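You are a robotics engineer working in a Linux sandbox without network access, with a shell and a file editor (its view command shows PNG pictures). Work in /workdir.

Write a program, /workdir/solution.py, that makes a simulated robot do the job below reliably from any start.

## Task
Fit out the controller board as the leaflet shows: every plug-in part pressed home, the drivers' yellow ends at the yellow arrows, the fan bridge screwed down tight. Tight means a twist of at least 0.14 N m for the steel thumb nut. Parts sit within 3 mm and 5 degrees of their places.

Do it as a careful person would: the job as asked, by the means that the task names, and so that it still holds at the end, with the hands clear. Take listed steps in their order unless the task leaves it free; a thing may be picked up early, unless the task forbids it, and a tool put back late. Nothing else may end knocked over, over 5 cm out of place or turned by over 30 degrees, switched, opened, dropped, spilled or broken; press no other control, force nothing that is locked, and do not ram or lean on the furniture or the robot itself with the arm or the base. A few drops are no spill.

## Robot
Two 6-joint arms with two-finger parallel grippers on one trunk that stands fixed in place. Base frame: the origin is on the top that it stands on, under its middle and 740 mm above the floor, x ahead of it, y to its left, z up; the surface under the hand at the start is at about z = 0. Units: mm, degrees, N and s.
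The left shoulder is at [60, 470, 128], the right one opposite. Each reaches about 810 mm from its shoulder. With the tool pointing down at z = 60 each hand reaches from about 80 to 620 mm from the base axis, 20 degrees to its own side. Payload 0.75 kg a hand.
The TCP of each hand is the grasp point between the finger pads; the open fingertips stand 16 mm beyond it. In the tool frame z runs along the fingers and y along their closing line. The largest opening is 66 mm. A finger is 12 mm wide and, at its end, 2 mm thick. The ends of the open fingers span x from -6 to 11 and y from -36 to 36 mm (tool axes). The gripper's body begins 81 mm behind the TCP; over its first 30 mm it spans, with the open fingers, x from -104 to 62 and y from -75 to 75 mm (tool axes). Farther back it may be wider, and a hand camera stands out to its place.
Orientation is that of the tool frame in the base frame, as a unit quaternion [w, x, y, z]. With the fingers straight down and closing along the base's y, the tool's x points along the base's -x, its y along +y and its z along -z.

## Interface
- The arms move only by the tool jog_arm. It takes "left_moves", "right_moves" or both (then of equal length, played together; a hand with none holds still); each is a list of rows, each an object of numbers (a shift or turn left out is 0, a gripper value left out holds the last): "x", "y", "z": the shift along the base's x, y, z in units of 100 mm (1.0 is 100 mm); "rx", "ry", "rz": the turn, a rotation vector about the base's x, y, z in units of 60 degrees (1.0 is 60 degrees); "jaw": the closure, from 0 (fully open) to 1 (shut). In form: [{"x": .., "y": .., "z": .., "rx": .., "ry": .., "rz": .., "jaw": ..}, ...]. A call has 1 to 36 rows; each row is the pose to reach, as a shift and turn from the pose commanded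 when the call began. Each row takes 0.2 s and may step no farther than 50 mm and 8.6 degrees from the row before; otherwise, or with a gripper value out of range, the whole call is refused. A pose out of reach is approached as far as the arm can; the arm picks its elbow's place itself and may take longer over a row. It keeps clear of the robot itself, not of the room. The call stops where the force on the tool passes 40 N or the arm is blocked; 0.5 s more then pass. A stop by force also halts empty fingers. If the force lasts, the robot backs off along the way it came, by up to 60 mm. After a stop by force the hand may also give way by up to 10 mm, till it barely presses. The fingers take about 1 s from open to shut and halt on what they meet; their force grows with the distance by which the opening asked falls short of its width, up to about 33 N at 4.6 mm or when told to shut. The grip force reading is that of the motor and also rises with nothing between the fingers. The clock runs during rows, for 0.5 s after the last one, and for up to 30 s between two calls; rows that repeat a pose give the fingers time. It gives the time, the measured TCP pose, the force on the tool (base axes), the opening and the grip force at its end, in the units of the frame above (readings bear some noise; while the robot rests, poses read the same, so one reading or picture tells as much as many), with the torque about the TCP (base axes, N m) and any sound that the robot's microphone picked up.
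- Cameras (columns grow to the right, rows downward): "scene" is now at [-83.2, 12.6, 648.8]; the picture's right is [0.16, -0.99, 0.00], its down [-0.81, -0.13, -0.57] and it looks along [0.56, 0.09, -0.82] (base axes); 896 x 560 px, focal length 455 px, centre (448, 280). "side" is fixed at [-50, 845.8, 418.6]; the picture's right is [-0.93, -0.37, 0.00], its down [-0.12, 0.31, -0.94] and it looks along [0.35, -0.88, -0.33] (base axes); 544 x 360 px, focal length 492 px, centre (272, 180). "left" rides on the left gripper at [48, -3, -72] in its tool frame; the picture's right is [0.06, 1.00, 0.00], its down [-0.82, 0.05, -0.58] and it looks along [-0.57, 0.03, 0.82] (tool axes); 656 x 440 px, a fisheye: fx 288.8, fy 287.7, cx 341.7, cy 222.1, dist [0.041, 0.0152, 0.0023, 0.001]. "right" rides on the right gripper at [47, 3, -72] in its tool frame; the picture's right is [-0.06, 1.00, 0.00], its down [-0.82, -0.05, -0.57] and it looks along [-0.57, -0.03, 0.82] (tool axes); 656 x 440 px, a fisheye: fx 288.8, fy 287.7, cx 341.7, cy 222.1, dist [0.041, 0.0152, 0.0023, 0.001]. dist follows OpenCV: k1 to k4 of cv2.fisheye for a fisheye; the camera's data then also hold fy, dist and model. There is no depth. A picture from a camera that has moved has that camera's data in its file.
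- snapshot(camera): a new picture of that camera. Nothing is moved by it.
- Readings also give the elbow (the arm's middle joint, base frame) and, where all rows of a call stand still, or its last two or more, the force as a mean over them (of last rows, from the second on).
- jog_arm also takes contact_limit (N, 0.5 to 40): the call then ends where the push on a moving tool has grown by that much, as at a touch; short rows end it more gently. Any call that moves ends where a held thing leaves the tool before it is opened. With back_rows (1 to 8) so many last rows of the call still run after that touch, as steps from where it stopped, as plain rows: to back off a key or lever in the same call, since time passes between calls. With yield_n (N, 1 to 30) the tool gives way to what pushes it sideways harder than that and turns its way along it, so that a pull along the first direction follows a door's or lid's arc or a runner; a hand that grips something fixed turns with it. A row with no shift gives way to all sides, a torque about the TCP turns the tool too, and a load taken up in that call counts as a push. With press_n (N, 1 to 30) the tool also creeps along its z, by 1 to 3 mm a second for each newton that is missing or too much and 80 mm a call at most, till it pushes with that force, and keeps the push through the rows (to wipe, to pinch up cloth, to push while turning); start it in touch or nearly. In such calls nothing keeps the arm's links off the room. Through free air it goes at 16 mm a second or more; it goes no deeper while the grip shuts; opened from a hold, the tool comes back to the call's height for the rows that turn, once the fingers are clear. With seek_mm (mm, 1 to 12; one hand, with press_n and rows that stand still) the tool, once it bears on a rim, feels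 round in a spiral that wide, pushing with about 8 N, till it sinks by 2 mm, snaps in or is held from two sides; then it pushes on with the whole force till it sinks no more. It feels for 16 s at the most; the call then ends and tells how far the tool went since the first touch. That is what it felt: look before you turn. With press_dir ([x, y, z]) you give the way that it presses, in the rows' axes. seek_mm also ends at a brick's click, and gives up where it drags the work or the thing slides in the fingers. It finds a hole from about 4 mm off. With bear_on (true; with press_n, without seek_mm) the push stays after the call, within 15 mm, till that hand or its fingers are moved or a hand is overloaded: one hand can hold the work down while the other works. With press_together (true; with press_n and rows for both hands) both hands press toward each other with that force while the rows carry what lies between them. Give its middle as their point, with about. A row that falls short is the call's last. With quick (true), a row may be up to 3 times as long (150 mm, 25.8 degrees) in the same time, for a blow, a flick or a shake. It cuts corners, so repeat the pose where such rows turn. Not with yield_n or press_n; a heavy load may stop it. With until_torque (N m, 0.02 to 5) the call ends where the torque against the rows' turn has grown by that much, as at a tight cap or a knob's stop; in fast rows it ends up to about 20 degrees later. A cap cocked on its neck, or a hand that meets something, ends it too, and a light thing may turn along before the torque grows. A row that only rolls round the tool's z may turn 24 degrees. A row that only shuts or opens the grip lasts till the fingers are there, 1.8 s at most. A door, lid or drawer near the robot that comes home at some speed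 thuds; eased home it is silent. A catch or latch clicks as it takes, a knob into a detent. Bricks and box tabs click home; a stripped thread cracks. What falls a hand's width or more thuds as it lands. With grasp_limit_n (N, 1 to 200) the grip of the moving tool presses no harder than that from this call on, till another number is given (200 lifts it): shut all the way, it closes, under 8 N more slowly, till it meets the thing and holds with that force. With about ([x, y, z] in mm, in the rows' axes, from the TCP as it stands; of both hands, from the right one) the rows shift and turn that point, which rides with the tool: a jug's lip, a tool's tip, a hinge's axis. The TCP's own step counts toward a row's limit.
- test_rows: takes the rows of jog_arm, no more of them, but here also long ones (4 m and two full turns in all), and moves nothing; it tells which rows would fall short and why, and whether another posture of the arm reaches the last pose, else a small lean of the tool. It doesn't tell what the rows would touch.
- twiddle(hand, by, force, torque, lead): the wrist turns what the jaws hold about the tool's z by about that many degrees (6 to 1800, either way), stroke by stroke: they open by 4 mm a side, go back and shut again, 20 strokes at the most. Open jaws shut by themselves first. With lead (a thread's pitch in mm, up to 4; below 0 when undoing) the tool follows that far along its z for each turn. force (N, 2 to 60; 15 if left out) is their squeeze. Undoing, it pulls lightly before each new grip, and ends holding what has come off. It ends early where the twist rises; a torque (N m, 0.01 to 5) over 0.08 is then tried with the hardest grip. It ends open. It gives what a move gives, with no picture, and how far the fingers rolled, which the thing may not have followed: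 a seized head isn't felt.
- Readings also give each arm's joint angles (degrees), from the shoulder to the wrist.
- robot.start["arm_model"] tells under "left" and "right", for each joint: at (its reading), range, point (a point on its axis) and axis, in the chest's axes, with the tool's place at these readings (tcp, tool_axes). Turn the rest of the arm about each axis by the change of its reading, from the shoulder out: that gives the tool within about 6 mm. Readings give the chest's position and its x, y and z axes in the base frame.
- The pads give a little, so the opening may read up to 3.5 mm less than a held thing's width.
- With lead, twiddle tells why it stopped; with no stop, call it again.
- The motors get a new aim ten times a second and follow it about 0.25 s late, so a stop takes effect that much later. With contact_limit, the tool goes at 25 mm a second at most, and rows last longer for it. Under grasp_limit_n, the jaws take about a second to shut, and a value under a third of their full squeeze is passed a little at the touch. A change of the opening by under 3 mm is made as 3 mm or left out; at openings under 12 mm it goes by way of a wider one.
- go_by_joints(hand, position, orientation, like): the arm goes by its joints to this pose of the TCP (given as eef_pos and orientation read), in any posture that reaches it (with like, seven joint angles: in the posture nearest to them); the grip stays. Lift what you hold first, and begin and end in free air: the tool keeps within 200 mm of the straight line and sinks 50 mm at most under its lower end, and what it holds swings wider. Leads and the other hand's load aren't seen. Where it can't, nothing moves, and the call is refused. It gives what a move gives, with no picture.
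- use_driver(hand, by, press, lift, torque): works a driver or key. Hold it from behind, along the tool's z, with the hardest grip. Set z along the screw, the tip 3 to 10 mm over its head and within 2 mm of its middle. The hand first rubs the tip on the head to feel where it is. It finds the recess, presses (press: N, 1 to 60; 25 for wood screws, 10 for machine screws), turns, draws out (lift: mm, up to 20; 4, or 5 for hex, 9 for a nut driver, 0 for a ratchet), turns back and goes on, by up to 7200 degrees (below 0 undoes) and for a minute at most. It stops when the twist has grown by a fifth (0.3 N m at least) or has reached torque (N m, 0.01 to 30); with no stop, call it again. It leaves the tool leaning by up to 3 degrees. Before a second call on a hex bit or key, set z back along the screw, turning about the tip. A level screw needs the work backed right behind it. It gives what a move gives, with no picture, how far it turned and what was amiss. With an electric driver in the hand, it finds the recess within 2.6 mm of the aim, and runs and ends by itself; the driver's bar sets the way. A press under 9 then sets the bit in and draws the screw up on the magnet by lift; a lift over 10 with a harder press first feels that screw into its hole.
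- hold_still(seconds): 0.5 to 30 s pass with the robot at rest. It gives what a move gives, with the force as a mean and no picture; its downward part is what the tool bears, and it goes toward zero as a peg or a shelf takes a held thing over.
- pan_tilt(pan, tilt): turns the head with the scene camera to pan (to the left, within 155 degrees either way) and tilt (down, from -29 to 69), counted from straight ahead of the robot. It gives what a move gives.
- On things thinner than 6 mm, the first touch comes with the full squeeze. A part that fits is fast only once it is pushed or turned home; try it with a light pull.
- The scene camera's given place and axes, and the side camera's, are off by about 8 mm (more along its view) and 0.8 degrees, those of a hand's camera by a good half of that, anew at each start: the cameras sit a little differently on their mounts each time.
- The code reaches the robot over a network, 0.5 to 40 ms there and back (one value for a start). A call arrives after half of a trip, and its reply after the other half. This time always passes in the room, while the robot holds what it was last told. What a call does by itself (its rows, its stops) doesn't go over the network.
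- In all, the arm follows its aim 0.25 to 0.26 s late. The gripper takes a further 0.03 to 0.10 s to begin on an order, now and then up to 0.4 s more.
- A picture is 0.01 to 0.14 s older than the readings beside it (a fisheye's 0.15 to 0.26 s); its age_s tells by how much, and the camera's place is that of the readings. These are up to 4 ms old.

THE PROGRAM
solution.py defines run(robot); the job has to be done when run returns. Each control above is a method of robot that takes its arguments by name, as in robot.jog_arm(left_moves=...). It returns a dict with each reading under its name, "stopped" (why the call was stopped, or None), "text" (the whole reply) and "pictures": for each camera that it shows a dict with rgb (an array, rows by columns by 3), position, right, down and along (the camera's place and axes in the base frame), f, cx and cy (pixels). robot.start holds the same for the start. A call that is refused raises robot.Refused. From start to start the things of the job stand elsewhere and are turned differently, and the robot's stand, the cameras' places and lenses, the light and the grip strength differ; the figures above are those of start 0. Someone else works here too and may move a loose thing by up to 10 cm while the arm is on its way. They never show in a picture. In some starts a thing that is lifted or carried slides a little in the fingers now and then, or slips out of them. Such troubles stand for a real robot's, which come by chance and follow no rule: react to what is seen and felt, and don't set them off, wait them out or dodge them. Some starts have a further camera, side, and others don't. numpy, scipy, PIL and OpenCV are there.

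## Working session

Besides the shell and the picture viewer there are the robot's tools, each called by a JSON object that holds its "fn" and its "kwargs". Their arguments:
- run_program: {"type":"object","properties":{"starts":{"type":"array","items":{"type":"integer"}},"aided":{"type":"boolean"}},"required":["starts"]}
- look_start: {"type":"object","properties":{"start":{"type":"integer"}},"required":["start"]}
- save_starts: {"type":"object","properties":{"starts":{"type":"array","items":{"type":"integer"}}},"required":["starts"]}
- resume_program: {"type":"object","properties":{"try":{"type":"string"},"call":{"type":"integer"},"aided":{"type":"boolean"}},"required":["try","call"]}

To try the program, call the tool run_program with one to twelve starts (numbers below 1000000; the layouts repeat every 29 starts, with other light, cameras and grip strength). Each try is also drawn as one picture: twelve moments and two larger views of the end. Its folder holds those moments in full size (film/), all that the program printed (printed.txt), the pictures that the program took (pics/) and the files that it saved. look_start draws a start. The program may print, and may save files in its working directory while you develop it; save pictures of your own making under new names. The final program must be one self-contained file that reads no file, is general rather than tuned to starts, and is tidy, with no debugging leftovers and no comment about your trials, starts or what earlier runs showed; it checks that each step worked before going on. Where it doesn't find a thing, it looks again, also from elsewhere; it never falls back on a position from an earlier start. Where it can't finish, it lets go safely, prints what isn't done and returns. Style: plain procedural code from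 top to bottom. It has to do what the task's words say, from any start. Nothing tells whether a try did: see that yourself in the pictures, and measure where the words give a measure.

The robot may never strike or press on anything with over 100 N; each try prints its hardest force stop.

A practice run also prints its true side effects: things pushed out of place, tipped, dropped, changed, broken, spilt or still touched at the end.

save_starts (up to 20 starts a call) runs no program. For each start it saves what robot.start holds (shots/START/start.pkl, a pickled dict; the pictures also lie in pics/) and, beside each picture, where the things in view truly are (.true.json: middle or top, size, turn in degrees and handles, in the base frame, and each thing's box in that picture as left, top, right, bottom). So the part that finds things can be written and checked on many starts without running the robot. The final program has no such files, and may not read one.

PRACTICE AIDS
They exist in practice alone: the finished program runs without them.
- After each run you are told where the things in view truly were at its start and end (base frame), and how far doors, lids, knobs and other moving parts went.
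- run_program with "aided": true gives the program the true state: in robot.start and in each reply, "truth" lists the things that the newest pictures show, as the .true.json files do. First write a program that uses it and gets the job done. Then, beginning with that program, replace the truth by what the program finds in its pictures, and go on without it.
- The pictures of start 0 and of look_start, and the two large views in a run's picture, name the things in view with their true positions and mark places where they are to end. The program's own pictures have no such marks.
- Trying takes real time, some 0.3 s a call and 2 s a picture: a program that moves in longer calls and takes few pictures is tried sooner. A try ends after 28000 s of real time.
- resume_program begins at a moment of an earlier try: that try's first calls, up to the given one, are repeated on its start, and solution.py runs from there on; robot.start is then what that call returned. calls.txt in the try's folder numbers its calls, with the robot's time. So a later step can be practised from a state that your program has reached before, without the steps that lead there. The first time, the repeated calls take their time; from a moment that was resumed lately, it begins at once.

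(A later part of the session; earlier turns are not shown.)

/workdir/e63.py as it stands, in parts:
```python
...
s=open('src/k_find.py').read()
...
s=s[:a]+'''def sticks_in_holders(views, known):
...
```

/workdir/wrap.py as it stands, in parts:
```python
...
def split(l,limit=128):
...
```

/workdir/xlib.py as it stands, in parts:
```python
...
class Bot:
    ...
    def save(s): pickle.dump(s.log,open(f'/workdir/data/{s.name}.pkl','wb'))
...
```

```bash
cd /workdir; for r in 031_start26 031_start63 032_start26 032_start63 034_start26 035_start63 036_start26 037_start63; do echo "== $r"; wc -l runs/$r/calls.txt; done; cat build_dev.py; ls dev* 2>/dev/null
```

```text
== 031_start26
2454 runs/031_start26/calls.txt
== 031_start63
2483 runs/031_start63/calls.txt
== 032_start26
85 runs/032_start26/calls.txt
== 032_start63
86 runs/032_start63/calls.txt
== 034_start26
120 runs/034_start26/calls.txt
== 035_start63
91 runs/035_start63/calls.txt
== 036_start26
150 runs/036_start26/calls.txt
== 037_start63
145 runs/037_start63/calls.txt
import glob,re,ast,sys
src=''.join(open(f).read() for f in sorted(glob.glob('/workdir/src/*.py')))
def pick(path,names):
    t=open(path).read(); out=[]
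    for n in ast.parse(t).body:
        name=getattr(n,'name',None) or (isinstance(n,ast.Assign) and getattr(n.targets[0],'id',None))
        if name in names: out.append(ast.get_source_segment(t,n))
    return '\n'.join(out)+'\n'
tail='''
KIND['fan bridge']='bridge'
np.set_printoptions(precision=2,suppress=True,linewidth=200)
_run,_do=run,do_task
def fetch(job,kind,goals,_fetch=fetch):
    if job.reply['t']>LIMIT: raise ValueError('time limit')
    return _fetch(job,kind,goals)
def run(robot): _run(Tap(robot))
'''
text="import os,sys,pickle,time\nos.environ['OPENBLAS_NUM_THREADS']='1'\nLIMIT=%s\n"%(sys.argv[1] if len(sys.argv)>1 else 3200)+src+'\n'+pick('/workdir/dev.py',('bgr','overlay','KIND'))+pick('/workdir/xp.py',('Tap','txt','sounds','deg','COUNT','log','check','checkpoint','slim'))+tail
ast.parse(text); open('/workdir/solution.py','w').write(text)
dev.py
```

```bash
cd /workdir && for r in 034_start26 035_start63 036_start26 037_start63; do echo "== $r"; ls runs/$r; cut -c1-220 runs/$r/printed.txt | tail -30; done; ls *.py
```

```text
== 034_start26
calls.txt
film
film.png
log.txt
pics
printed.txt
shots
solution.py
== 035_start63
calls.txt
film
film.png
log.txt
pics
printed.txt
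shots
solution.py
Traceback (most recent call last):
  File "solution.py", line 16, in run
    glide(job,arm,turned(axis,a,1),3,touching=True); state(job,arm,holder,'%s %d'%(name,a))
    ~~~~~^^^^^^^^^^^^^^^^^^^^^^^^^^^^^^^^^^^^^^^^^^
  File "/workdir/src/h_move.py", line 134, in glide
    return drive(job, arm, line_path(arm, arm.joints, tool, step), **options)
  File "/workdir/src/h_move.py", line 104, in drive
    reply = play(job, arm, [chain(arm, aim)[0] for aim in aims], jaw, **options)
  File "/workdir/src/h_move.py", line 27, in play
    count = int(max(distance(first, command) / ROW_MM, angle_between(first, command) / ROW_DEGREES)) + 1
            ~~~^^^^^^^^^^^^^^^^^^^^^^^^^^^^^^^^^^^^^^^^^^^^^^^^^^^^^^^^^^^^^^^^^^^^^^^^^^^^^^^^^^^^^
ValueError: cannot convert float NaN to integer
== 036_start26
calls.txt
film
film.png
log.txt
pics
printed.txt
push.txt
solution.py
== 037_start63
calls.txt
film
film.png
log.txt
pics
printed.txt
push.txt
solution.py
Traceback (most recent call last):
  File "solution.py", line 20, in run
    push(job,arm,first,25*Z); push(job,arm,turned(stiff,a),25*Z); state(job,arm,holder,'rock %d'%a); test('rock')
                              ~~~~^^^^^^^^^^^^^^^^^^^^^^^^^^^^^^
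  File "/workdir/src/n_fit.py", line 18, in push
    reply = play(job, arm, [chain(arm, start + (aim - start) * min(1, k / rows))[0] for k in range(1, rows + 4)])
  File "/workdir/src/h_move.py", line 28, in play
    count = int(max(distance(first, command) / ROW_MM, angle_between(first, command) / ROW_DEGREES)) + 1
            ~~~^^^^^^^^^^^^^^^^^^^^^^^^^^^^^^^^^^^^^^^^^^^^^^^^^^^^^^^^^^^^^^^^^^^^^^^^^^^^^^^^^^^^^
ValueError: cannot convert float NaN to integer
build.py
build_dev.py
crop.py
dev.py
e1.py
e2.py
e3.py
e50.py
e51.py
e52.py
e60.py
e61.py
e62.py
e63.py
e64.py
e65.py
e66.py
e67.py
edit.py
full.py
ins.py
lint.py
mont.py
scan.py
shots.py
solution.py
t1.py
t10.py
t11.py
t12.py
t13.py
t14.py
t15.py
t16.py
t17.py
t18.py
t19.py
t2.py
t20.py
t21.py
t22.py
t23.py
t24.py
t25.py
t26.py
t27.py
t28.py
t29.py
t3.py
t30.py
t31.py
t32.py
t4.py
t40.py
t41.py
t42.py
t43.py
t44.py
t5.py
t50.py
t51.py
t52.py
t53.py
t54.py
t55.py
t6.py
t60.py
t61.py
t62.py
t63.py
t64.py
t65.py
t66.py
t67.py
t68.py
t69.py
t7.py
t70.py
t71.py
t72.py
t73.py
t74.py
t75.py
t76.py
t8.py
t80.py
t81.py
t82.py
t83.py
t9.py
t_fing.py
why.py
wrap.py
xlib.py
xp.py
```

```bash
cd /workdir && cat src/b_models.py; cat xp.py
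```

```text
# ---------------------------------------------------------------- the things of the job

# Each paint's red, green and blue, how much its shade varies and how much it gleams.
PAINTS = {
    "mat": (77, 110, 159, 0.28, 0.001), "holder": (188, 189, 189, 0.38, 0.013), "pcb": (30, 98, 56, 0.3, 0.05),
    "steel": (135, 138, 141, 0.45, 0.2), "brass": (80, 85, 20, 0.8, 0.004), "yellow": (185, 160, 25, 0.5, 0.04),
    "socket": (52, 54, 51, 1.2, 0.002), "hole": (36, 36, 35, 1.5, 0.002), "red socket": (127, 48, 41, 0.4, 0.025),
    "blue socket": (48, 81, 135, 0.6, 0.006), "green socket": (47, 98, 57, 0.8, 0.004), "teal": (68, 107, 118, 0.3, 0.003),
    "orange socket": (125, 66, 20, 0.8, 0.015), "finger": (30, 30, 29, 0.9, 0.002), "black": (46, 47, 47, 1.2, 0.003),
    "navy": (48, 82, 155, 0.85, 0.004), "groove": (20, 34, 68, 0.9, 0.002), "purple": (69, 43, 105, 0.45, 0.03),
    "gold": (125, 100, 35, 0.7, 0.018), "copper": (85, 56, 38, 1.0, 0.008), "red": (185, 42, 33, 0.45, 0.03),
    "blue": (54, 114, 200, 0.42, 0.018), "green": (76, 155, 94, 0.55, 0.006), "orange": (188, 104, 52, 0.55, 0.03),
    "grey": (152, 153, 156, 0.45, 0.003), "cream": (171, 166, 154, 0.55, 0.04), "tray": (151, 37, 36, 0.55, 0.005),
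    "paper": (209, 212, 204, 0.6, 0.009), "wood": (215, 185, 135, 0.35, 0.002)}
PAINT_NAMES = list(PAINTS)
PAINT_COLOURS = np.array(list(PAINTS.values()))[:, :3]
SHINY = np.array([name in ("steel", "brass", "gold", "copper") for name in PAINTS])

PCB_TOP, SOCKET_TOP, POST_TOP, STUD_TOP = 12.0, 22.0, 47.7, 66.5
DRIVER_SOCKETS = [(36, 48), (36, 16), (36, -16), (36, -48)]
POSTS = [(36, 80), (36, -80)]
SOCKETS = {"red fuse": (-6, 70), "blue fuse": (-6, 26), "relay": (-6, -22), "memory stick": (-6, -70),
           "green plug": (-44, 55), "orange plug": (-44, 0), "black plug": (-44, -55)}
STICK_POCKET = (-22, -26.2, 16)
PLUG_WIDTHS = {"green plug": 20, "orange plug": 15, "black plug": 10}


def socket_solids(x, y, length, width, heights, paint, slots):
    """A block with slots (offset in y, length, width) marked on its top."""
    top = heights[1]
    return [block(x, y, length, width, heights, paint)] + \
        [block(x, y + offset, along, across, (top - 0.5, top + 0.03), "hole", "mark") for offset, along, across in slots]


def board_solids():
    heights = (PCB_TOP, SOCKET_TOP)
    solids = [block(0, 0, 130.5, 198.5, (0, 10.3), "steel"), block(0, 0, 123.7, 191.7, (10.3, PCB_TOP), "pcb"),
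              block(0, 0, 175.2, 23.2, (0, 2.7), "steel")]
    solids += [cylinder(x, 0, 4.8, (2.7, 6), "steel") for x in (-77, 77)]
    for x, y in DRIVER_SOCKETS:
        solids += socket_solids(x, y, 23.8, 18.8, heights, "socket", [(6.35, 20, 2.3), (-6.35, 20, 2.3)])
        solids.append(prism([(15.8, y - 7.5), (23.1, y), (15.8, y + 7.5)], (PCB_TOP - 0.5, PCB_TOP + 0.03), "yellow", "mark"))
    for colour in ("red", "blue"):
        solids += socket_solids(*SOCKETS[colour + " fuse"], 10.8, 23.8, heights, colour + " socket", [(0, 2.2, 16)])
    solids += socket_solids(*SOCKETS["relay"], 17.8, 25.8, heights, "socket", [(6.5, 7.8, 2.3), (-6.5, 7.8, 2.3)])
    solids += socket_solids(*SOCKETS["memory stick"], 9.8, 17.8, heights, "socket", [(0, 6, 13.6)])
    for name, paint in zip(PLUG_WIDTHS, ("green socket", "orange socket", "socket")):
        width = PLUG_WIDTHS[name]
        solids += socket_solids(*SOCKETS[name], 11.8, width + 4.1, heights, paint, [(0, 7.9, width + 0.7)])
    for x, y in POSTS:
        solids += [cylinder(x, y, 4.8, (PCB_TOP, POST_TOP), "brass"), cylinder(x, y, 2.3, (POST_TOP, STUD_TOP), "steel")]
    return solids + [cylinder(-44, y, 3.9, (PCB_TOP, 20.5), "black") for y in (85, -85)]


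def driver_holder_solids():
    solids = [block(0, 0, 169.8, 100, (0, 5.6), "holder")]
    for y in (26, -26):
        for x in (0, 50):
            solids += socket_solids(x, y, 27.6, 22.6, (5.6, 11.9), "holder", [(6.35, 20, 2.3), (-6.35, 20, 2.3)])
        solids.append(cylinder(-55, y, 2, (5.6, 10), "holder"))
    return solids


def plug_holder_solids():
    heights = (5.6, 14)
    solids = [block(0, 0, 169.8, 100, (0, 5.6), "holder")]
    for y in (26, -26):
        solids += socket_solids(-62, y, 9.8, 24, heights, "holder", [(0, 2.2, 16)])
    solids += socket_solids(-22, 26, 15.4, 23, heights, "holder", [(6.5, 7.8, 2.3), (-6.5, 7.8, 2.3)])
    solids += socket_solids(*STICK_POCKET[:2], 13.6, 20.5, (5.6, 16), "holder", [(0, 6, 13.6)])
    for x, y, width in ((22, 26, 20), (22, -26, 15), (64, 0, 10)):
        solids += socket_solids(x, y, 15.5, width + 8.2, heights, "holder", [(0, 7.9, width + 0.7)])
    return solids


def bridge_solids():
    solids = [block(0, 0, 44, 183.6, (0, 6), "teal"), block(0, 0, 39.2, 39.2, (6, 21), "black"),
              cylinder(0, 0, 8.3, (20.5, 21.03), "steel", "mark")]
    solids += [cylinder(0, y, 2.9, (-0.03, 6.03), "hole", "mark") for y in (80, -80)]
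    return solids + [cylinder(x, y, 2.6, (20.5, 21.03), "steel", "mark", 8) for x in (16, -16) for y in (16, -16)]


def rest_solids():
    return [block(0, 0, 30, 150, (0, 3), "holder")] + [block(0, y, 50, 10, (0, 12), "holder") for y in (56, -56)]


def tray_solids():
    return [block(0, 0, 170, 100, (0, 2), "tray")] + [block(x, 0, 2, 100, (2, 24), "tray") for x in (84, -84)] \
        + [block(0, y, 166, 2, (2, 24), "tray") for y in (49, -49)]


def leaflet_solids():
    """A leaning sheet and the room behind it, from its lower edge."""
    return [loft([(0, -210, 0), (200, -210, 0), (200, 210, 0), (0, 210, 0)],
                 [(152, -210, 260), (200, -210, 260), (200, 210, 260), (152, 210, 260)], "paper")]


def bench_solids():
    """The bare top beside the mat, from the mat's edge."""
    return [box((-400, 400), (-300, 0), (-1, 0.05), "wood", "mark"), box((-400, 400), (-300, 0), (-2, -1), "wood", "hull")]


def finger_solids(side):
    """A finger in the tool's frame when the jaws are shut."""
    sections = [[(x, side * y, z) for x, y in ((x0, y0), (x1, y0), (x1, y1), (x0, y1))] for x0, x1, y0, y1, z in
                ((-1.7, 8.2, 0, 2, 16.3), (-19.3, 17.4, 5, 25.7, -32), (-26, 30, 6.5, 26, -42), (-26, 31, 8, 26, -81))]
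    return [loft(near, far, "finger") for near, far in zip(sections, sections[1:])]


# A part's frame has its origin where it bears on its socket, and the board's axes once it is home.

def driver_solids():
    solids = [box((-5.2, 10.1), (-7.6, 7.6), (2.4, 4.05), "purple"), box((-10.2, -5.2), (-7.6, 7.6), (2.35, 4.95), "yellow"),
              box((-4.5, 9.4), (-6.35, 6.35), (4.05, 17), "navy")]
    solids += [block(2.45, y, 13.96, 1.6, (7, 17.03), "groove", "mark") for y in (np.arange(4) - 1.5) * 2.85]
    for y in (-6.35, 6.35):
        solids += [block(0, y, 20.15, 2.45, (0, 2.4), "black"), block(0, y, 18.6, 0.9, (-6.1, 0), "gold", "hull")]
        solids += [block(x, y, 0.8, 0.8, (-6.1, 0), "gold", "mark") for x in (np.arange(8) - 3.5) * 2.54]
    return solids


def fuse_solids(paint):
    return [block(0, 0, 4.6, 18.8, (0, 12.2), paint)] + [block(0, y, 0.5, 5.4, (-6.8, 0), "steel") for y in (-4.65, 4.65)]


def relay_solids():
    return [block(0, 0, 14.9, 22.8, (0, 24.8), "grey")] + [block(0, y, 6.1, 1, (-7.9, 0), "copper") for y in (-6.5, 6.5)]


def stick_solids():
    return [block(0, 0, 7.5, 16, (0.8, 33), "cream"), block(0, 0, 4.5, 12, (-9.6, 0.8), "steel")]


def plug_solids(paint, width):
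    solids = [block(0, 0, 11.7, width, (0, 13.9), paint), block(0, 0, 6.4, width - 0.75, (-8.1, 0), paint)]
    for y in np.arange(2.5 - width / 2, width / 2, 5):
        solids += [box((-5.88, 5.88), (y - 1.45, y + 1.45), (4.15, 7.45), "hole", "mark"),
                   cylinder(0, y, 1.6, (13.5, 13.93), "steel", "mark", 8)]
    return solids


def nut_solids():
    return [cylinder(0, 0, 9.65, (4, 13.1), "steel", sides=16), cylinder(0, 0, 7, (0, 4), "steel"),
            cylinder(0, 0, 2.9, (12.5, 13.13), "hole", "mark"), cylinder(0, 0, 2.7, (-0.03, 0.5), "hole", "mark")]


PART_SOLIDS = {"driver": driver_solids(), "red fuse": fuse_solids("red"), "blue fuse": fuse_solids("blue"),
               "relay": relay_solids(), "memory stick": stick_solids(), "nut": nut_solids(),
               **{name: plug_solids(name.split()[0], width) for name, width in PLUG_WIDTHS.items()}}
SHAPES = {kind: make_shape(solids, 2.0) for kind, solids in PART_SOLIDS.items()}
SHAPES.update({kind: make_shape(solids, 5.0) for kind, solids in (
    ("board", board_solids()), ("driver holder", driver_holder_solids()), ("plug holder", plug_holder_solids()),
    ("bridge", bridge_solids()), ("rest", rest_solids()), ("tray", tray_solids()), ("leaflet", leaflet_solids()),
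    ("bench", bench_solids()))})
FAINTNESS = {"memory stick": 2.0}
FINGERS = {side: make_shape(finger_solids(side), 3.0) for side in (1, -1)}


def make_thing(kind, place):
    return Record(kind=kind, shape=SHAPES[kind], pose=place)


def centre_of(thing):
    return carry(thing.pose, thing.shape.middle)
"experiment helpers"
import dev
from dev import *
START=os.getcwd().split('start')[-1]
class Tap:
    "counts calls; keeps truth and sounds"
    def __init__(s,robot,n=0): s.r=robot; s.start=robot.start; s.Refused=robot.Refused; s.truth={}; s.n=n; s.sounds=[]; s.note(robot.start)
    def note(s,r):
        for name in {o['name'] for o in r.get('truth') or []}: 
            new=[o for o in r['truth'] if o['name']==name]
            s.truth[name]=new+[o for o in s.truth.get(name,[]) if all(norm(np.subtract(o['centre'],q['centre']))>12 for q in new)] if name in('stepper driver','steel thumb nut') else new
    def __getattr__(s,k):
        def f(**a):
            s.n+=1
            try: r=getattr(s.r,k)(**a)
            except s.Refused as e: open('log.txt','a').write('REFUSED %s %s\n'%(k,str(e)[:200])); raise
            s.note(r); s.last=r
            s.sounds+=[l for l in txt(r) if 'click' in l or 'thud' in l or 'crack' in l or 'sound' in l or 'hear' in l]
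            return r
        return f
def txt(r): return [l for l in r['text'].split('\n') if not (':' in l and l.split(':')[0] in r and 'sound' not in l) and 'allow a turn' not in l]
def sounds(job): s=job.robot.sounds; job.robot.sounds=[]; return s or ''
def deg(s): return np.round(s*[1,1,1,57.3,57.3,57.3],1)
COUNT=[0]
def log(job,*a,shots=None):
    tag=''
    if shots:
        views,t,known=shots; COUNT[0]+=1; tag='#%d'%COUNT[0]; os.makedirs('shots',exist_ok=True); ims=[]
        for v in views:
            c=centre_of(t); half=int(np.clip(1.25*t.shape.radius*290/norm(c-v.pose[:3,3]),25,300)); ims.append(cv2.resize(overlay(v,[t],known,c,half,max(1,200//half),1.15),(240,240),interpolation=cv2.INTER_AREA))
            cv2.putText(ims[-1],tag+' '+str(a[0]),(2,14),0,0.45,(0,255,255))
        cv2.imwrite('shots/%03d.jpg'%COUNT[0],np.hstack(ims))
        pickle.dump(([slim(v) for v in views],(t.kind,t.pose),[(k.kind,k.pose) for k in known if k.kind!='finger']),open('shots/%03d.pkl'%COUNT[0],'wb'))
    open('log.txt','a').write('%.0f/%d/%.0f '%(job.reply['t'],job.robot.n,time.process_time())+' '.join(map(str,a))+' '+tag+'\n')
def check(job,t,fresh=False):
    if not job.robot.truth: return centre_of(t).round().tolist()
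    if fresh: job.robot.snapshot(camera='left')
    off=np.r_[job.grid%50-25,0]; c=centre_of(t)-off
    T=[o for n,l in job.robot.truth.items() if KIND.get(n)==t.kind for o in l]
    if not T: return 'no truth'
    o=min(T,key=lambda o:norm(c-o['centre']))
    return 'true %s yaw %s tilt %s, off %s tilt %.0f'%(o['centre'],o.get('yaw'),o.get('tilt'),(c-o['centre']).round(1),np.degrees(np.arccos(np.clip(t.pose[2,2],-1,1)))) if fresh or norm(c-o['centre'])>1.6 else 'ok'
def checkpoint(job,name,**more):
    os.makedirs('ck',exist_ok=True); r=job.robot; job.robot=None; g=vars(job).pop('guesses',None)
    pickle.dump((job,more),open('ck/%d.pkl'%r.n,'wb')); job.robot=r; open('log.txt','a').write('CHECKPOINT %d %s\n'%(r.n,name))
def restore(robot,run,n):
    job,more=pickle.load(open(f'/workdir/runs/{run}/ck/{n}.pkl','rb')); job.robot=Tap(robot,n); return job,Record(**more)
def show(name,ims,cols=3,scale=1.0): mont(ims,cols,'/workdir/v/'+name+'.png',scale)
def slim(v):
    p=dict(v.picture); p['rgb']=cv2.imencode('.jpg',p['rgb'],[cv2.IMWRITE_JPEG_QUALITY,97,cv2.IMWRITE_JPEG_SAMPLING_FACTOR,cv2.IMWRITE_JPEG_SAMPLING_FACTOR_444])[1]
    return Record(**{**{k:x for k,x in vars(v).items() if k not in('image','smooth','sharp','valid','fingers','opening')},'picture':p})
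def fat(v):
    p=dict(v.picture)
    if p['rgb'].ndim<3: p['rgb']=cv2.imdecode(p['rgb'],1)
    w=make_view(p,v.pose); vars(w).update(vars(v)); w.fingers=fingers_at(v.tool,v.gap); return w
def load_job(st):
    D=pickle.load(open(f'/workdir/data/survey_{st}.pkl','rb')); off=np.r_[(D['grid'])%50-25,0]
    V=[fat(v) for v in D['left']+D['right']]
    F=[make_thing(k,p) for k,p in pickle.load(open(f'/workdir/data/fix_{st}.pkl','rb'))]
    job=Record(board=F[0],things=F[1:],arms=D['arms'],grid=D['grid']); job.surroundings=surroundings(job,job.board.pose)
    T=[(KIND[o['name']],np.array(o['centre'])+off,o) for o in D['truth'] if o['name'] in KIND]
    return job,V,T,D
KIND['fan bridge']='bridge'
for _k in ('log','check','deg','sounds','checkpoint','txt'): setattr(dev,_k,globals()[_k])
def probe(job,arm,view):
    "how the own camera sees the held part at the believed pose"
    t=make_thing(arm.held.kind,view.tool@arm.held.in_hand); p0=t.pose
    m0=refine(Record(**vars(t)),[view],known_but(job),(1.2,),np.eye(6)*1e6)
    m1=refine(t,[view],known_but(job),(4,3,2,1.5,1.2),in_tool_axes(view.tool,np.array([1,0.3,1,0.01,0.08,0.01])**-2))
    log(job,'probe %.2f -> %.2f'%(m0,m1),deg(step_between(arm.held.in_hand,inverse(view.tool)@t.pose)),shots=([view],make_thing(t.kind,p0),known_but(job)))
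dev.probe=probe
def start_job(robot):
    job=begin(Tap(robot)); views=first_survey(job); job.tasks=task_list(job.board.pose); take_stock(job,views); return job,views
```

```bash
cd /workdir && for r in 034_start26 035_start63 036_start26 037_start63; do echo "== $r"; cat runs/$r/solution.py | cut -c1-260; cut -c1-200 runs/$r/log.txt | tail -24; done; tail -12 runs/032_start26/log.txt | cut -c1-220; tail -12 runs/032_start63/log.txt | cut -c1-220; ls runs/032_start26/ck runs/032_start63/ck
```

```text
== 034_start26
import sys; sys.path.insert(0,'/workdir')
from xp import *
def state(job,arm,holder,tag):
    view=look(job,arm); h=make_thing(holder.kind,holder.pose); met=refine(h,[view],[job.board],(8,6,4,3,2,1.5),FREE)
    T=[(o['centre'],o.get('tilt')) for n,l in job.robot.truth.items() if n==holder.kind or KIND.get(n)==arm.held.kind for o in l if norm(np.subtract(o['centre'],tool_at(arm)[:3,3]))<(120 if n==holder.kind else 25)]
    log(job,tag,'holder met %.2f'%met,deg(step_between(holder.pose,h.pose)),T,'gap',arm.gap,'F',job.reply[arm.hand+'_contact_force'],shots=([view],h,[job.board]))
def run(robot):
    n={'26':85,'63':86}[START]; job,m=restore(robot,'032_start'+START,n); arm=job.arms[m.hand]; holder=m.holder; first=tool_at(arm); pivot=m.thing.pose[:3,3]
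    def turned(axis,a,up=0): return shift(*(pivot+up*Z))@pose(turn_about(axis,a))@shift(*-pivot)@first
    def test(tag):
        glide(job,arm,shift(0,0,11)@first,3,touching=True); state(job,arm,holder,tag+' lifted'); glide(job,arm,first,3,touching=True)
    test('plain')
    stiff=unit(np.cross(first[:3,1],Z))
    for name,axis,angle in (('rock12',stiff,12),('rock25',stiff,25),('soft',np.cross(stiff,Z),20),('twist',Z,20)):
        for a in (angle,-angle):
            glide(job,arm,turned(axis,a,1),3,touching=True); state(job,arm,holder,'%s %d'%(name,a))
        glide(job,arm,first,3,touching=True); test(name)
115/87/1 plain lifted holder met 0.68 [-0.7 -0.5  8.7 -0.5  0.2 -0.1] [([289.0, 347.0, 15.0], 1), ([288.0, 332.0, 28.0], 0)] gap 11.8 F [-2.5, 0.9, -4.2] #1
118/90/1 rock12 12 holder met 0.70 [-0.2 -0.8  3.   3.5 -0.  -0. ] [([290.0, 347.0, 9.0], 4), ([289.0, 330.0, 21.0], 7)] gap 12.0 F [-0.3, 2.2, 3.9] #2
121/92/1 rock12 -12 holder met 0.67 [ 0.5 -1.4  3.3 -3.8 -0.2 -0. ] [([290.0, 347.0, 10.0], 4), ([290.0, 333.0, 22.0], 8)] gap 12.0 F [0.1, -0.9, 2.7] #3
124/95/1 rock12 lifted holder met 0.21 [ 0.3 -1.2  2.7 -5.3  1.8 -0.2] [([289.0, 348.0, 17.0], 1), ([288.0, 333.0, 29.0], 1)] gap 11.8 F [-0.6, 1.3, -3.4] #4
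128/98/2 rock25 25 holder met 0.36 [ 0.6 -2.1  4.   4.4 -1.  -0.1] [([290.0, 345.0, 13.0], 8), ([289.0, 328.0, 23.0], 12)] gap 13.4 F [-1.6, 3.6, 6.1] #5
131/100/2 rock25 -25 holder met 0.40 [ 0.1 -0.7  3.7 -5.5 -0.6 -0.5] [([290.0, 348.0, 11.0], 6), ([289.0, 335.0, 24.0], 11)] gap 13.7 F [-2.6, -4.3, 2.5] #6
135/103/2 rock25 lifted holder met 0.24 [-0.5 -1.2  3.6 -1.8  0.5  0.3] [([288.0, 348.0, 18.0], 1), ([287.0, 333.0, 30.0], 2)] gap 11.8 F [1.2, 0.2, -2.7] #7
139/106/2 soft 20 holder met 0.49 [-3.6 -1.5  3.3 -0.5 -2.  -0.3] [([286.0, 346.0, 10.0], 2), ([284.0, 331.0, 22.0], 6)] gap 11.8 F [-0.6, 1.2, -1.7] #8
142/108/2 soft -20 holder met 0.71 [ 3.1 -1.1 -0.2 -0.1  0.   0.9] [([293.0, 347.0, 6.0], 0), ([293.0, 332.0, 19.0], 2)] gap 11.8 F [-0.7, 1.1, -1.4] #9
146/111/2 soft lifted holder met 0.26 [ 0.2 -1.4  3.3 -6.6  0.3  0. ] [([288.0, 348.0, 17.0], 1), ([287.0, 333.0, 30.0], 3)] gap 11.8 F [-0.5, 0.0, -3.2] #10
150/114/2 twist 20 holder met 0.12 [ 0.1 -0.2  0.4 -3.5  0.4  2. ] [([286.0, 347.0, 8.0], 1), ([291.0, 332.0, 21.0], 3)] gap 11.8 F [1.3, -0.6, -1.8] #11
153/116/3 twist -20 holder met 0.09 [ 0.2  0.3 -0.8 -1.5  2.2 -0.5] [([294.0, 347.0, 6.0], 0), ([288.0, 333.0, 19.0], 3)] gap 11.8 F [-0.9, 0.4, -2.5] #12
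156/119/3 twist lifted holder met 0.42 [-1.2 -0.   8.6 -1.2  1.5 -0.1] [([289.0, 348.0, 16.0], 1), ([288.0, 333.0, 29.0], 3)] gap 11.8 F [-0.9, 0.4, -3.7] #13
== 035_start63
import sys; sys.path.insert(0,'/workdir')
from xp import *
def state(job,arm,holder,tag):
    view=look(job,arm); h=make_thing(holder.kind,holder.pose); met=refine(h,[view],[job.board],(8,6,4,3,2,1.5),FREE)
    T=[(o['centre'],o.get('tilt')) for n,l in job.robot.truth.items() if n==holder.kind or KIND.get(n)==arm.held.kind for o in l if norm(np.subtract(o['centre'],tool_at(arm)[:3,3]))<(120 if n==holder.kind else 25)]
    log(job,tag,'holder met %.2f'%met,deg(step_between(holder.pose,h.pose)),T,'gap',arm.gap,'F',job.reply[arm.hand+'_contact_force'],shots=([view],h,[job.board]))
def run(robot):
    n={'26':85,'63':86}[START]; job,m=restore(robot,'032_start'+START,n); arm=job.arms[m.hand]; holder=m.holder; first=tool_at(arm); pivot=m.thing.pose[:3,3]
    def turned(axis,a,up=0): return shift(*(pivot+up*Z))@pose(turn_about(axis,a))@shift(*-pivot)@first
    def test(tag):
        glide(job,arm,shift(0,0,11)@first,3,touching=True); state(job,arm,holder,tag+' lifted'); glide(job,arm,first,3,touching=True)
    test('plain')
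    stiff=unit(np.cross(first[:3,1],Z))
    for name,axis,angle in (('rock12',stiff,12),('rock25',stiff,25),('soft',np.cross(stiff,Z),20),('twist',Z,20)):
        for a in (angle,-angle):
            glide(job,arm,turned(axis,a,1),3,touching=True); state(job,arm,holder,'%s %d'%(name,a))
        glide(job,arm,first,3,touching=True); test(name)
116/88/1 plain lifted holder met 0.25 [ 0.6 -0.1  2.6 -0.4 -2.4  0.1] [([367.0, 0.0, 16.0], 1), ([441.0, -4.0, 33.0], 0)] gap 14.4 F [3.9, -6.6, -0.3] #1
120/91/1 rock12 12 holder met 0.42 [ 1.2  1.   1.  -0.   0.1  0. ] [([367.0, 0.0, 8.0], 1), ([442.0, -1.0, 25.0], 10)] gap 14.4 F [-0.5, 0.9, 0.6] #2
== 036_start26
import sys; sys.path.insert(0,'/workdir')
from xp import *
def state(job,arm,holder,tag):
    job.robot.snapshot(camera=arm.hand)
    T=[(o['centre'],o.get('yaw'),o.get('tilt')) for n,l in job.robot.truth.items() if n==holder.kind or KIND.get(n)==arm.held.kind for o in l if norm(np.subtract(o['centre'],tool_at(arm)[:3,3]))<(120 if n==holder.kind else 25)]
    log(job,tag,T,'gap',arm.gap,'F',job.reply[arm.hand+'_contact_force'],job.reply[arm.hand+'_torque'])
def run(robot):
    n={'26':85,'63':86}[START]; job,m=restore(robot,'032_start'+START,n); arm=job.arms[m.hand]; holder=m.holder; first=tool_at(arm); pivot=m.thing.pose[:3,3]
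    for a in job.arms.values(): a.bumps=[]
    def turned(axis,a,up=0): return shift(*(pivot+up*Z))@pose(turn_about(axis,a))@shift(*-pivot)@first
    def test(tag):
        ease_off(job,arm); glide(job,arm,first,3,touching=True); glide(job,arm,shift(0,0,11)@first,3,touching=True); state(job,arm,holder,tag+' lifted'); glide(job,arm,first,3,touching=True)
    for name,way in (('y',holder.pose[:3,1]),('x',holder.pose[:3,0])):
        for s in (1,-1):
            push(job,arm,first,25*Z); push(job,arm,shift(*(2*s*way))@first,25*Z-20*s*way); state(job,arm,holder,'press %s %d'%(name,s)); test(name)
    for a in (20,-20):
        push(job,arm,first,25*Z); push(job,arm,turned(Z,a),25*Z); state(job,arm,holder,'twist %d'%a); test('twist')
    stiff=unit(np.cross(first[:3,1],Z))
    for a in (20,-20):
        push(job,arm,first,25*Z); push(job,arm,turned(stiff,a),25*Z); state(job,arm,holder,'rock %d'%a); test('rock')
119/88/1 press y 1 [([302.0, 388.0, 6.0], -92.0, 0), ([301.0, 373.0, 18.0], -92.0, 1)] gap 12.5 F [-0.8, -18.5, 18.8] [-0.61, 0.2, 0.16] 
125/92/1 y lifted [([289.0, 347.0, 16.0], -90.0, 2), ([288.0, 332.0, 29.0], -90.0, 2)] gap 11.8 F [0.6, 0.7, -3.7] [-0.05, 0.03, -0.03] 
133/96/1 press y -1 [([277.0, 320.0, 6.0], -90.0, 0), ([276.0, 305.0, 18.0], -90.0, 1)] gap 12.5 F [2.2, 34.0, 21.4] [0.72, -0.09, -0.38] 
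133/97/1 stop left stopped in row 1 (left hand): the force on the tool passed its limit at 40 N (the readings are from after the stop); the commanded pose is now the measured one [0.7, 0.4, -1.6] 
139/101/1 y lifted [([289.0, 348.0, 18.0], -90.0, 1), ([288.0, 333.0, 29.0], -90.0, 2)] gap 11.8 F [-1.9, 0.2, -3.5] [-0.08, -0.16, -0.02] 
146/105/1 press x 1 [([322.0, 365.0, 6.0], -92.0, 0), ([320.0, 350.0, 19.0], -92.0, 3)] gap 11.8 F [-3.6, 1.4, 1.3] [-0.01, 0.18, 0.07] 
153/109/1 x lifted [([290.0, 347.0, 18.0], -90.0, 2), ([289.0, 332.0, 31.0], -90.0, 3)] gap 11.8 F [2.7, -0.7, -2.9] [0.04, 0.08, 0.04] 
160/113/1 press x -1 [([258.0, 332.0, 6.0], -88.0, 0), ([258.0, 317.0, 18.0], -88.0, 2), ([276.0, 305.0, 18.0], -90.0, 1)] gap 11.8 F [10.0, -0.2, 21.9] [-0.03, -0.24, -0.04] 
166/117/1 x lifted [([291.0, 347.0, 18.0], -90.0, 1), ([290.0, 332.0, 31.0], -90.0, 5)] gap 11.8 F [3.4, -1.7, -2.4] [-0.03, 0.09, 0.01] 
174/121/1 twist 20 [([286.0, 347.0, 6.0], -76.0, 0), ([289.0, 332.0, 18.0], -75.0, 3)] gap 12.2 F [5.4, -3.9, 16.5] [-0.09, 0.21, -0.37] 
178/125/1 twist lifted [([291.0, 347.0, 19.0], -91.0, 1), ([290.0, 332.0, 31.0], -91.0, 3)] gap 11.8 F [1.6, -1.5, -2.7] [-0.1, -0.07, -0.01] 
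186/129/1 twist -20 [([292.0, 346.0, 6.0], -105.0, 0), ([287.0, 332.0, 18.0], -105.0, 2)] gap 11.8 F [2.1, 0.0, 16.0] [0.11, 0.24, 0.38] 
190/133/1 twist lifted [([289.0, 348.0, 18.0], -89.0, 1), ([289.0, 333.0, 31.0], -89.0, 1)] gap 11.8 F [0.9, 0.2, -3.7] [-0.12, -0.05, 0.02] 
198/137/1 rock 20 [([282.0, 338.0, 6.0], -88.0, 0), ([282.0, 322.0, 18.0], -87.0, 4), ([287.0, 333.0, 18.0], -89.0, 2)] gap 13.9 F [-1.1, 10.0, 21.4] [-0.47, 0.0, -0.02] 
202/141/1 rock lifted [([290.0, 347.0, 19.0], -90.0, 3), ([289.0, 333.0, 32.0], -90.0, 2)] gap 11.8 F [0.3, 0.7, -3.6] [-0.11, -0.09, -0.02] 
210/145/1 rock -20 [([287.0, 359.0, 6.0], -93.0, 0), ([286.0, 344.0, 18.0], -93.0, 6)] gap 13.7 F [0.8, -7.6, 25.9] [0.35, 0.3, -0.05] 
215/149/1 rock lifted [([290.0, 348.0, 22.0], -90.0, 1), ([289.0, 333.0, 34.0], -90.0, 1)] gap 11.8 F [0.9, 0.3, -2.2] [-0.03, 0.08, 0.01] 
== 037_start63
import sys; sys.path.insert(0,'/workdir')
from xp import *
def state(job,arm,holder,tag):
    job.robot.snapshot(camera=arm.hand)
    T=[(o['centre'],o.get('yaw'),o.get('tilt')) for n,l in job.robot.truth.items() if n==holder.kind or KIND.get(n)==arm.held.kind for o in l if norm(np.subtract(o['centre'],tool_at(arm)[:3,3]))<(120 if n==holder.kind else 25)]
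    log(job,tag,T,'gap',arm.gap,'F',job.reply[arm.hand+'_contact_force'],job.reply[arm.hand+'_torque'])
def run(robot):
    n={'26':85,'63':86}[START]; job,m=restore(robot,'032_start'+START,n); arm=job.arms[m.hand]; holder=m.holder; first=tool_at(arm); pivot=m.thing.pose[:3,3]
    for a in job.arms.values(): a.bumps=[]
    def turned(axis,a,up=0): return shift(*(pivot+up*Z))@pose(turn_about(axis,a))@shift(*-pivot)@first
    def test(tag):
        ease_off(job,arm); glide(job,arm,first,3,touching=True); glide(job,arm,shift(0,0,11)@first,3,touching=True); state(job,arm,holder,tag+' lifted'); glide(job,arm,first,3,touching=True)
    for name,way in (('y',holder.pose[:3,1]),('x',holder.pose[:3,0])):
        for s in (1,-1):
            push(job,arm,first,25*Z); push(job,arm,shift(*(2*s*way))@first,25*Z-20*s*way); state(job,arm,holder,'press %s %d'%(name,s)); test(name)
    for a in (20,-20):
        push(job,arm,first,25*Z); push(job,arm,turned(Z,a),25*Z); state(job,arm,holder,'twist %d'%a); test('twist')
    stiff=unit(np.cross(first[:3,1],Z))
    for a in (20,-20):
        push(job,arm,first,25*Z); push(job,arm,turned(stiff,a),25*Z); state(job,arm,holder,'rock %d'%a); test('rock')
120/89/1 press y 1 [([417.0, 38.0, 8.0], -73.0, 0), ([488.0, 61.0, 23.0], 14.0, 3)] gap 16.2 F [-0.5, -14.7, 23.0] [-0.45, -0.07, 0.55] 
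129/93/1 y lifted [([365.0, 0.0, 11.0], -93.0, 1), ([440.0, -3.0, 27.0], -3.0, 2)] gap 14.4 F [-0.2, 0.7, -0.6] [-0.03, -0.19, 0.02] 
136/97/1 press y -1 [([276.0, -64.0, 8.0], -99.0, 0), ([350.0, -74.0, 23.0], -9.0, 7)] gap 14.4 F [1.4, 8.5, 18.0] [0.28, -0.35, -0.01] 
148/102/1 y lifted [([366.0, 1.0, 11.0], -93.0, 2), ([441.0, -2.0, 30.0], -3.0, 2)] gap 14.4 F [-5.2, 6.9, -3.9] [-0.14, -0.14, -0.02] 
155/106/1 press x 1 [([444.0, 40.0, 8.0], -77.0, 0), ([517.0, 57.0, 23.0], 9.0, 3)] gap 15.3 F [-3.3, -6.1, 12.6] [-0.18, 0.22, 0.52] 
165/110/1 x lifted [([365.0, 0.0, 19.0], -93.0, 3), ([441.0, -3.0, 30.0], -3.0, 4)] gap 14.4 F [-2.3, 2.1, -2.9] [-0.13, -0.23, -0.01] 
172/114/1 press x -1 [([250.0, -52.0, 8.0], -98.0, 0), ([325.0, -60.0, 23.0], -8.0, 5)] gap 14.4 F [6.3, 1.5, 25.0] [0.13, -0.44, -0.01] 
186/119/1 x lifted [([368.0, 1.0, 12.0], -94.0, 3), ([442.0, -3.0, 32.0], -4.0, 3)] gap 14.4 F [4.6, -4.9, -0.4] [0.0, -0.01, -0.02] 
193/123/1 twist 20 [([358.0, -27.0, 8.0], -77.0, 0), ([431.0, -8.0, 23.0], 15.0, 2)] gap 14.4 F [-3.5, 10.2, 18.8] [-0.11, -0.32, -0.31] 
198/127/1 twist lifted [([366.0, 2.0, 12.0], -93.0, 2), ([441.0, -2.0, 31.0], -4.0, 2)] gap 14.4 F [-1.7, 2.6, -3.1] [-0.11, -0.13, 0.04] 
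205/131/1 twist -20 [([364.0, 8.0, 8.0], -99.0, 0), ([438.0, -3.0, 23.0], -14.0, 2)] gap 15.3 F [9.1, -11.6, 21.1] [0.18, -0.06, 0.87] 
210/135/1 twist lifted [([367.0, 1.0, 16.0], -93.0, 2), ([442.0, -3.0, 35.0], -3.0, 2)] gap 14.4 F [3.3, -4.7, -1.0] [0.11, -0.1, -0.01] 
217/139/1 rock 20 [([361.0, 1.0, 8.0], -93.0, 0), ([436.0, 1.0, 25.0], -3.0, 17)] gap 14.4 F [7.3, -12.8, 22.9] [0.13, 0.14, -0.02] 
221/143/1 rock lifted [([368.0, 1.0, 13.0], -94.0, 3), ([442.0, -3.0, 35.0], -4.0, 2)] gap 14.4 F [4.8, -7.0, -1.0] [0.1, -0.02, 0.04] 
55/62/40 stock [('red fuse', np.float64(0.64), 'ok'), ('driver', np.float64(0.56), 'ok'), ('orange plug', np.float64(0.52), 'ok'), ('green plug', np.float64(0.52), 'ok'), ('driver', np.float64(0.5), 'ok'), ('relay', np.f
94/71/41 inspect driver trust 0.52 met 0.64 ok #1
94/71/43 in holder [[1.0, 0.0, 0.0, -0.82], [-0.0, 1.0, -0.0, -15.05], [-0.0, 0.0, 1.0, 13.01], [0.0, 0.0, 0.0, 1.0]] 
99/74/43 reach left 11 met 0.65 [-0.4  0.2  0.6  0.   0.8  0.3] fix [-0.  -0.2  0.1  0.   0.   0. ] #2
106/80/44 reach left 0 met 0.64 [-0.6  0.2  1.1  0.   0.7  0.3] fix [-0.1 -0.1  0.3  0.   0.   0. ] #3
112/84/44 at grip [-0.23 -0.82 -0.02] gap 22.1 F [-0.9, 0.1, -1.0] 
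113/85/44 shut 11.8 of 12.7 
113/85/44 True 
CHECKPOINT 85 gripped
54/62/43 stock [('green plug', np.float64(0.56), 'ok'), ('orange plug', np.float64(0.55), 'ok'), ('red fuse', np.float64(0.54), 'ok'), ('driver', np.float64(0.47), 'ok'), ('driver', np.float64(0.44), 'ok'), ('driver', np
93/71/44 inspect relay trust 0.26 met 0.67 ok #1
93/71/46 in holder [[-0.01, -1.0, 0.01, 75.02], [1.0, -0.01, -0.02, 1.16], [0.02, 0.01, 1.0, 14.78], [0.0, 0.0, 0.0, 1.0]] 
102/76/46 reach left 11 met 0.59 [-0.  -0.1 -0.2  0.1 -0.2 -0.5] fix [-0.2  0.1 -0.2 -0.  -0.1  0. ] #2
108/82/47 reach left 0 met 0.67 [ 0.1 -0.1 -0.1  0.  -0.1 -0.4] fix [-0.4  0.2 -0.2 -0.1 -0.2 -0. ] #3
113/85/47 at grip [0.29 0.21 0.24] gap 24.6 F [-2.4, 4.5, -1.5] 
114/86/47 shut 14.4 of 15.2 
114/86/47 True 
CHECKPOINT 86 gripped
runs/032_start26/ck:
85.pkl

runs/032_start63/ck:
86.pkl
```

```bash
cd /workdir && python3 -c "
from PIL import Image
import glob
def last(r,n):
    f=sorted(glob.glob(f'runs/{r}/pics/*_*t.png'),key=lambda s:int(s.split('/')[-1].split('_')[0]))
    return f[-n:]
names=last('032_start26',6)+last('032_start63',6)
print(names)
W=Image.new('RGB',(656*3,440*4))
for i,n in enumerate(names):
    W.paste(Image.open(n),(656*(i%3),440*(i//3)))
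W.save('/tmp/wedge.png')
"
```

```text
['runs/032_start26/pics/069_right.png', 'runs/032_start26/pics/075_left.png', 'runs/032_start26/pics/078_left.png', 'runs/032_start26/pics/082_left.png', 'runs/032_start26/pics/086_left.png', 'runs/032_start26/pics/093_left.png', 'runs/032_start63/pics/069_right.png', 'runs/032_start63/pics/075_right.png', 'runs/032_start63/pics/078_right.png', 'runs/032_start63/pics/082_right.png', 'runs/032_start63/pics/088_left.png', 'runs/032_start63/pics/096_left.png']
```

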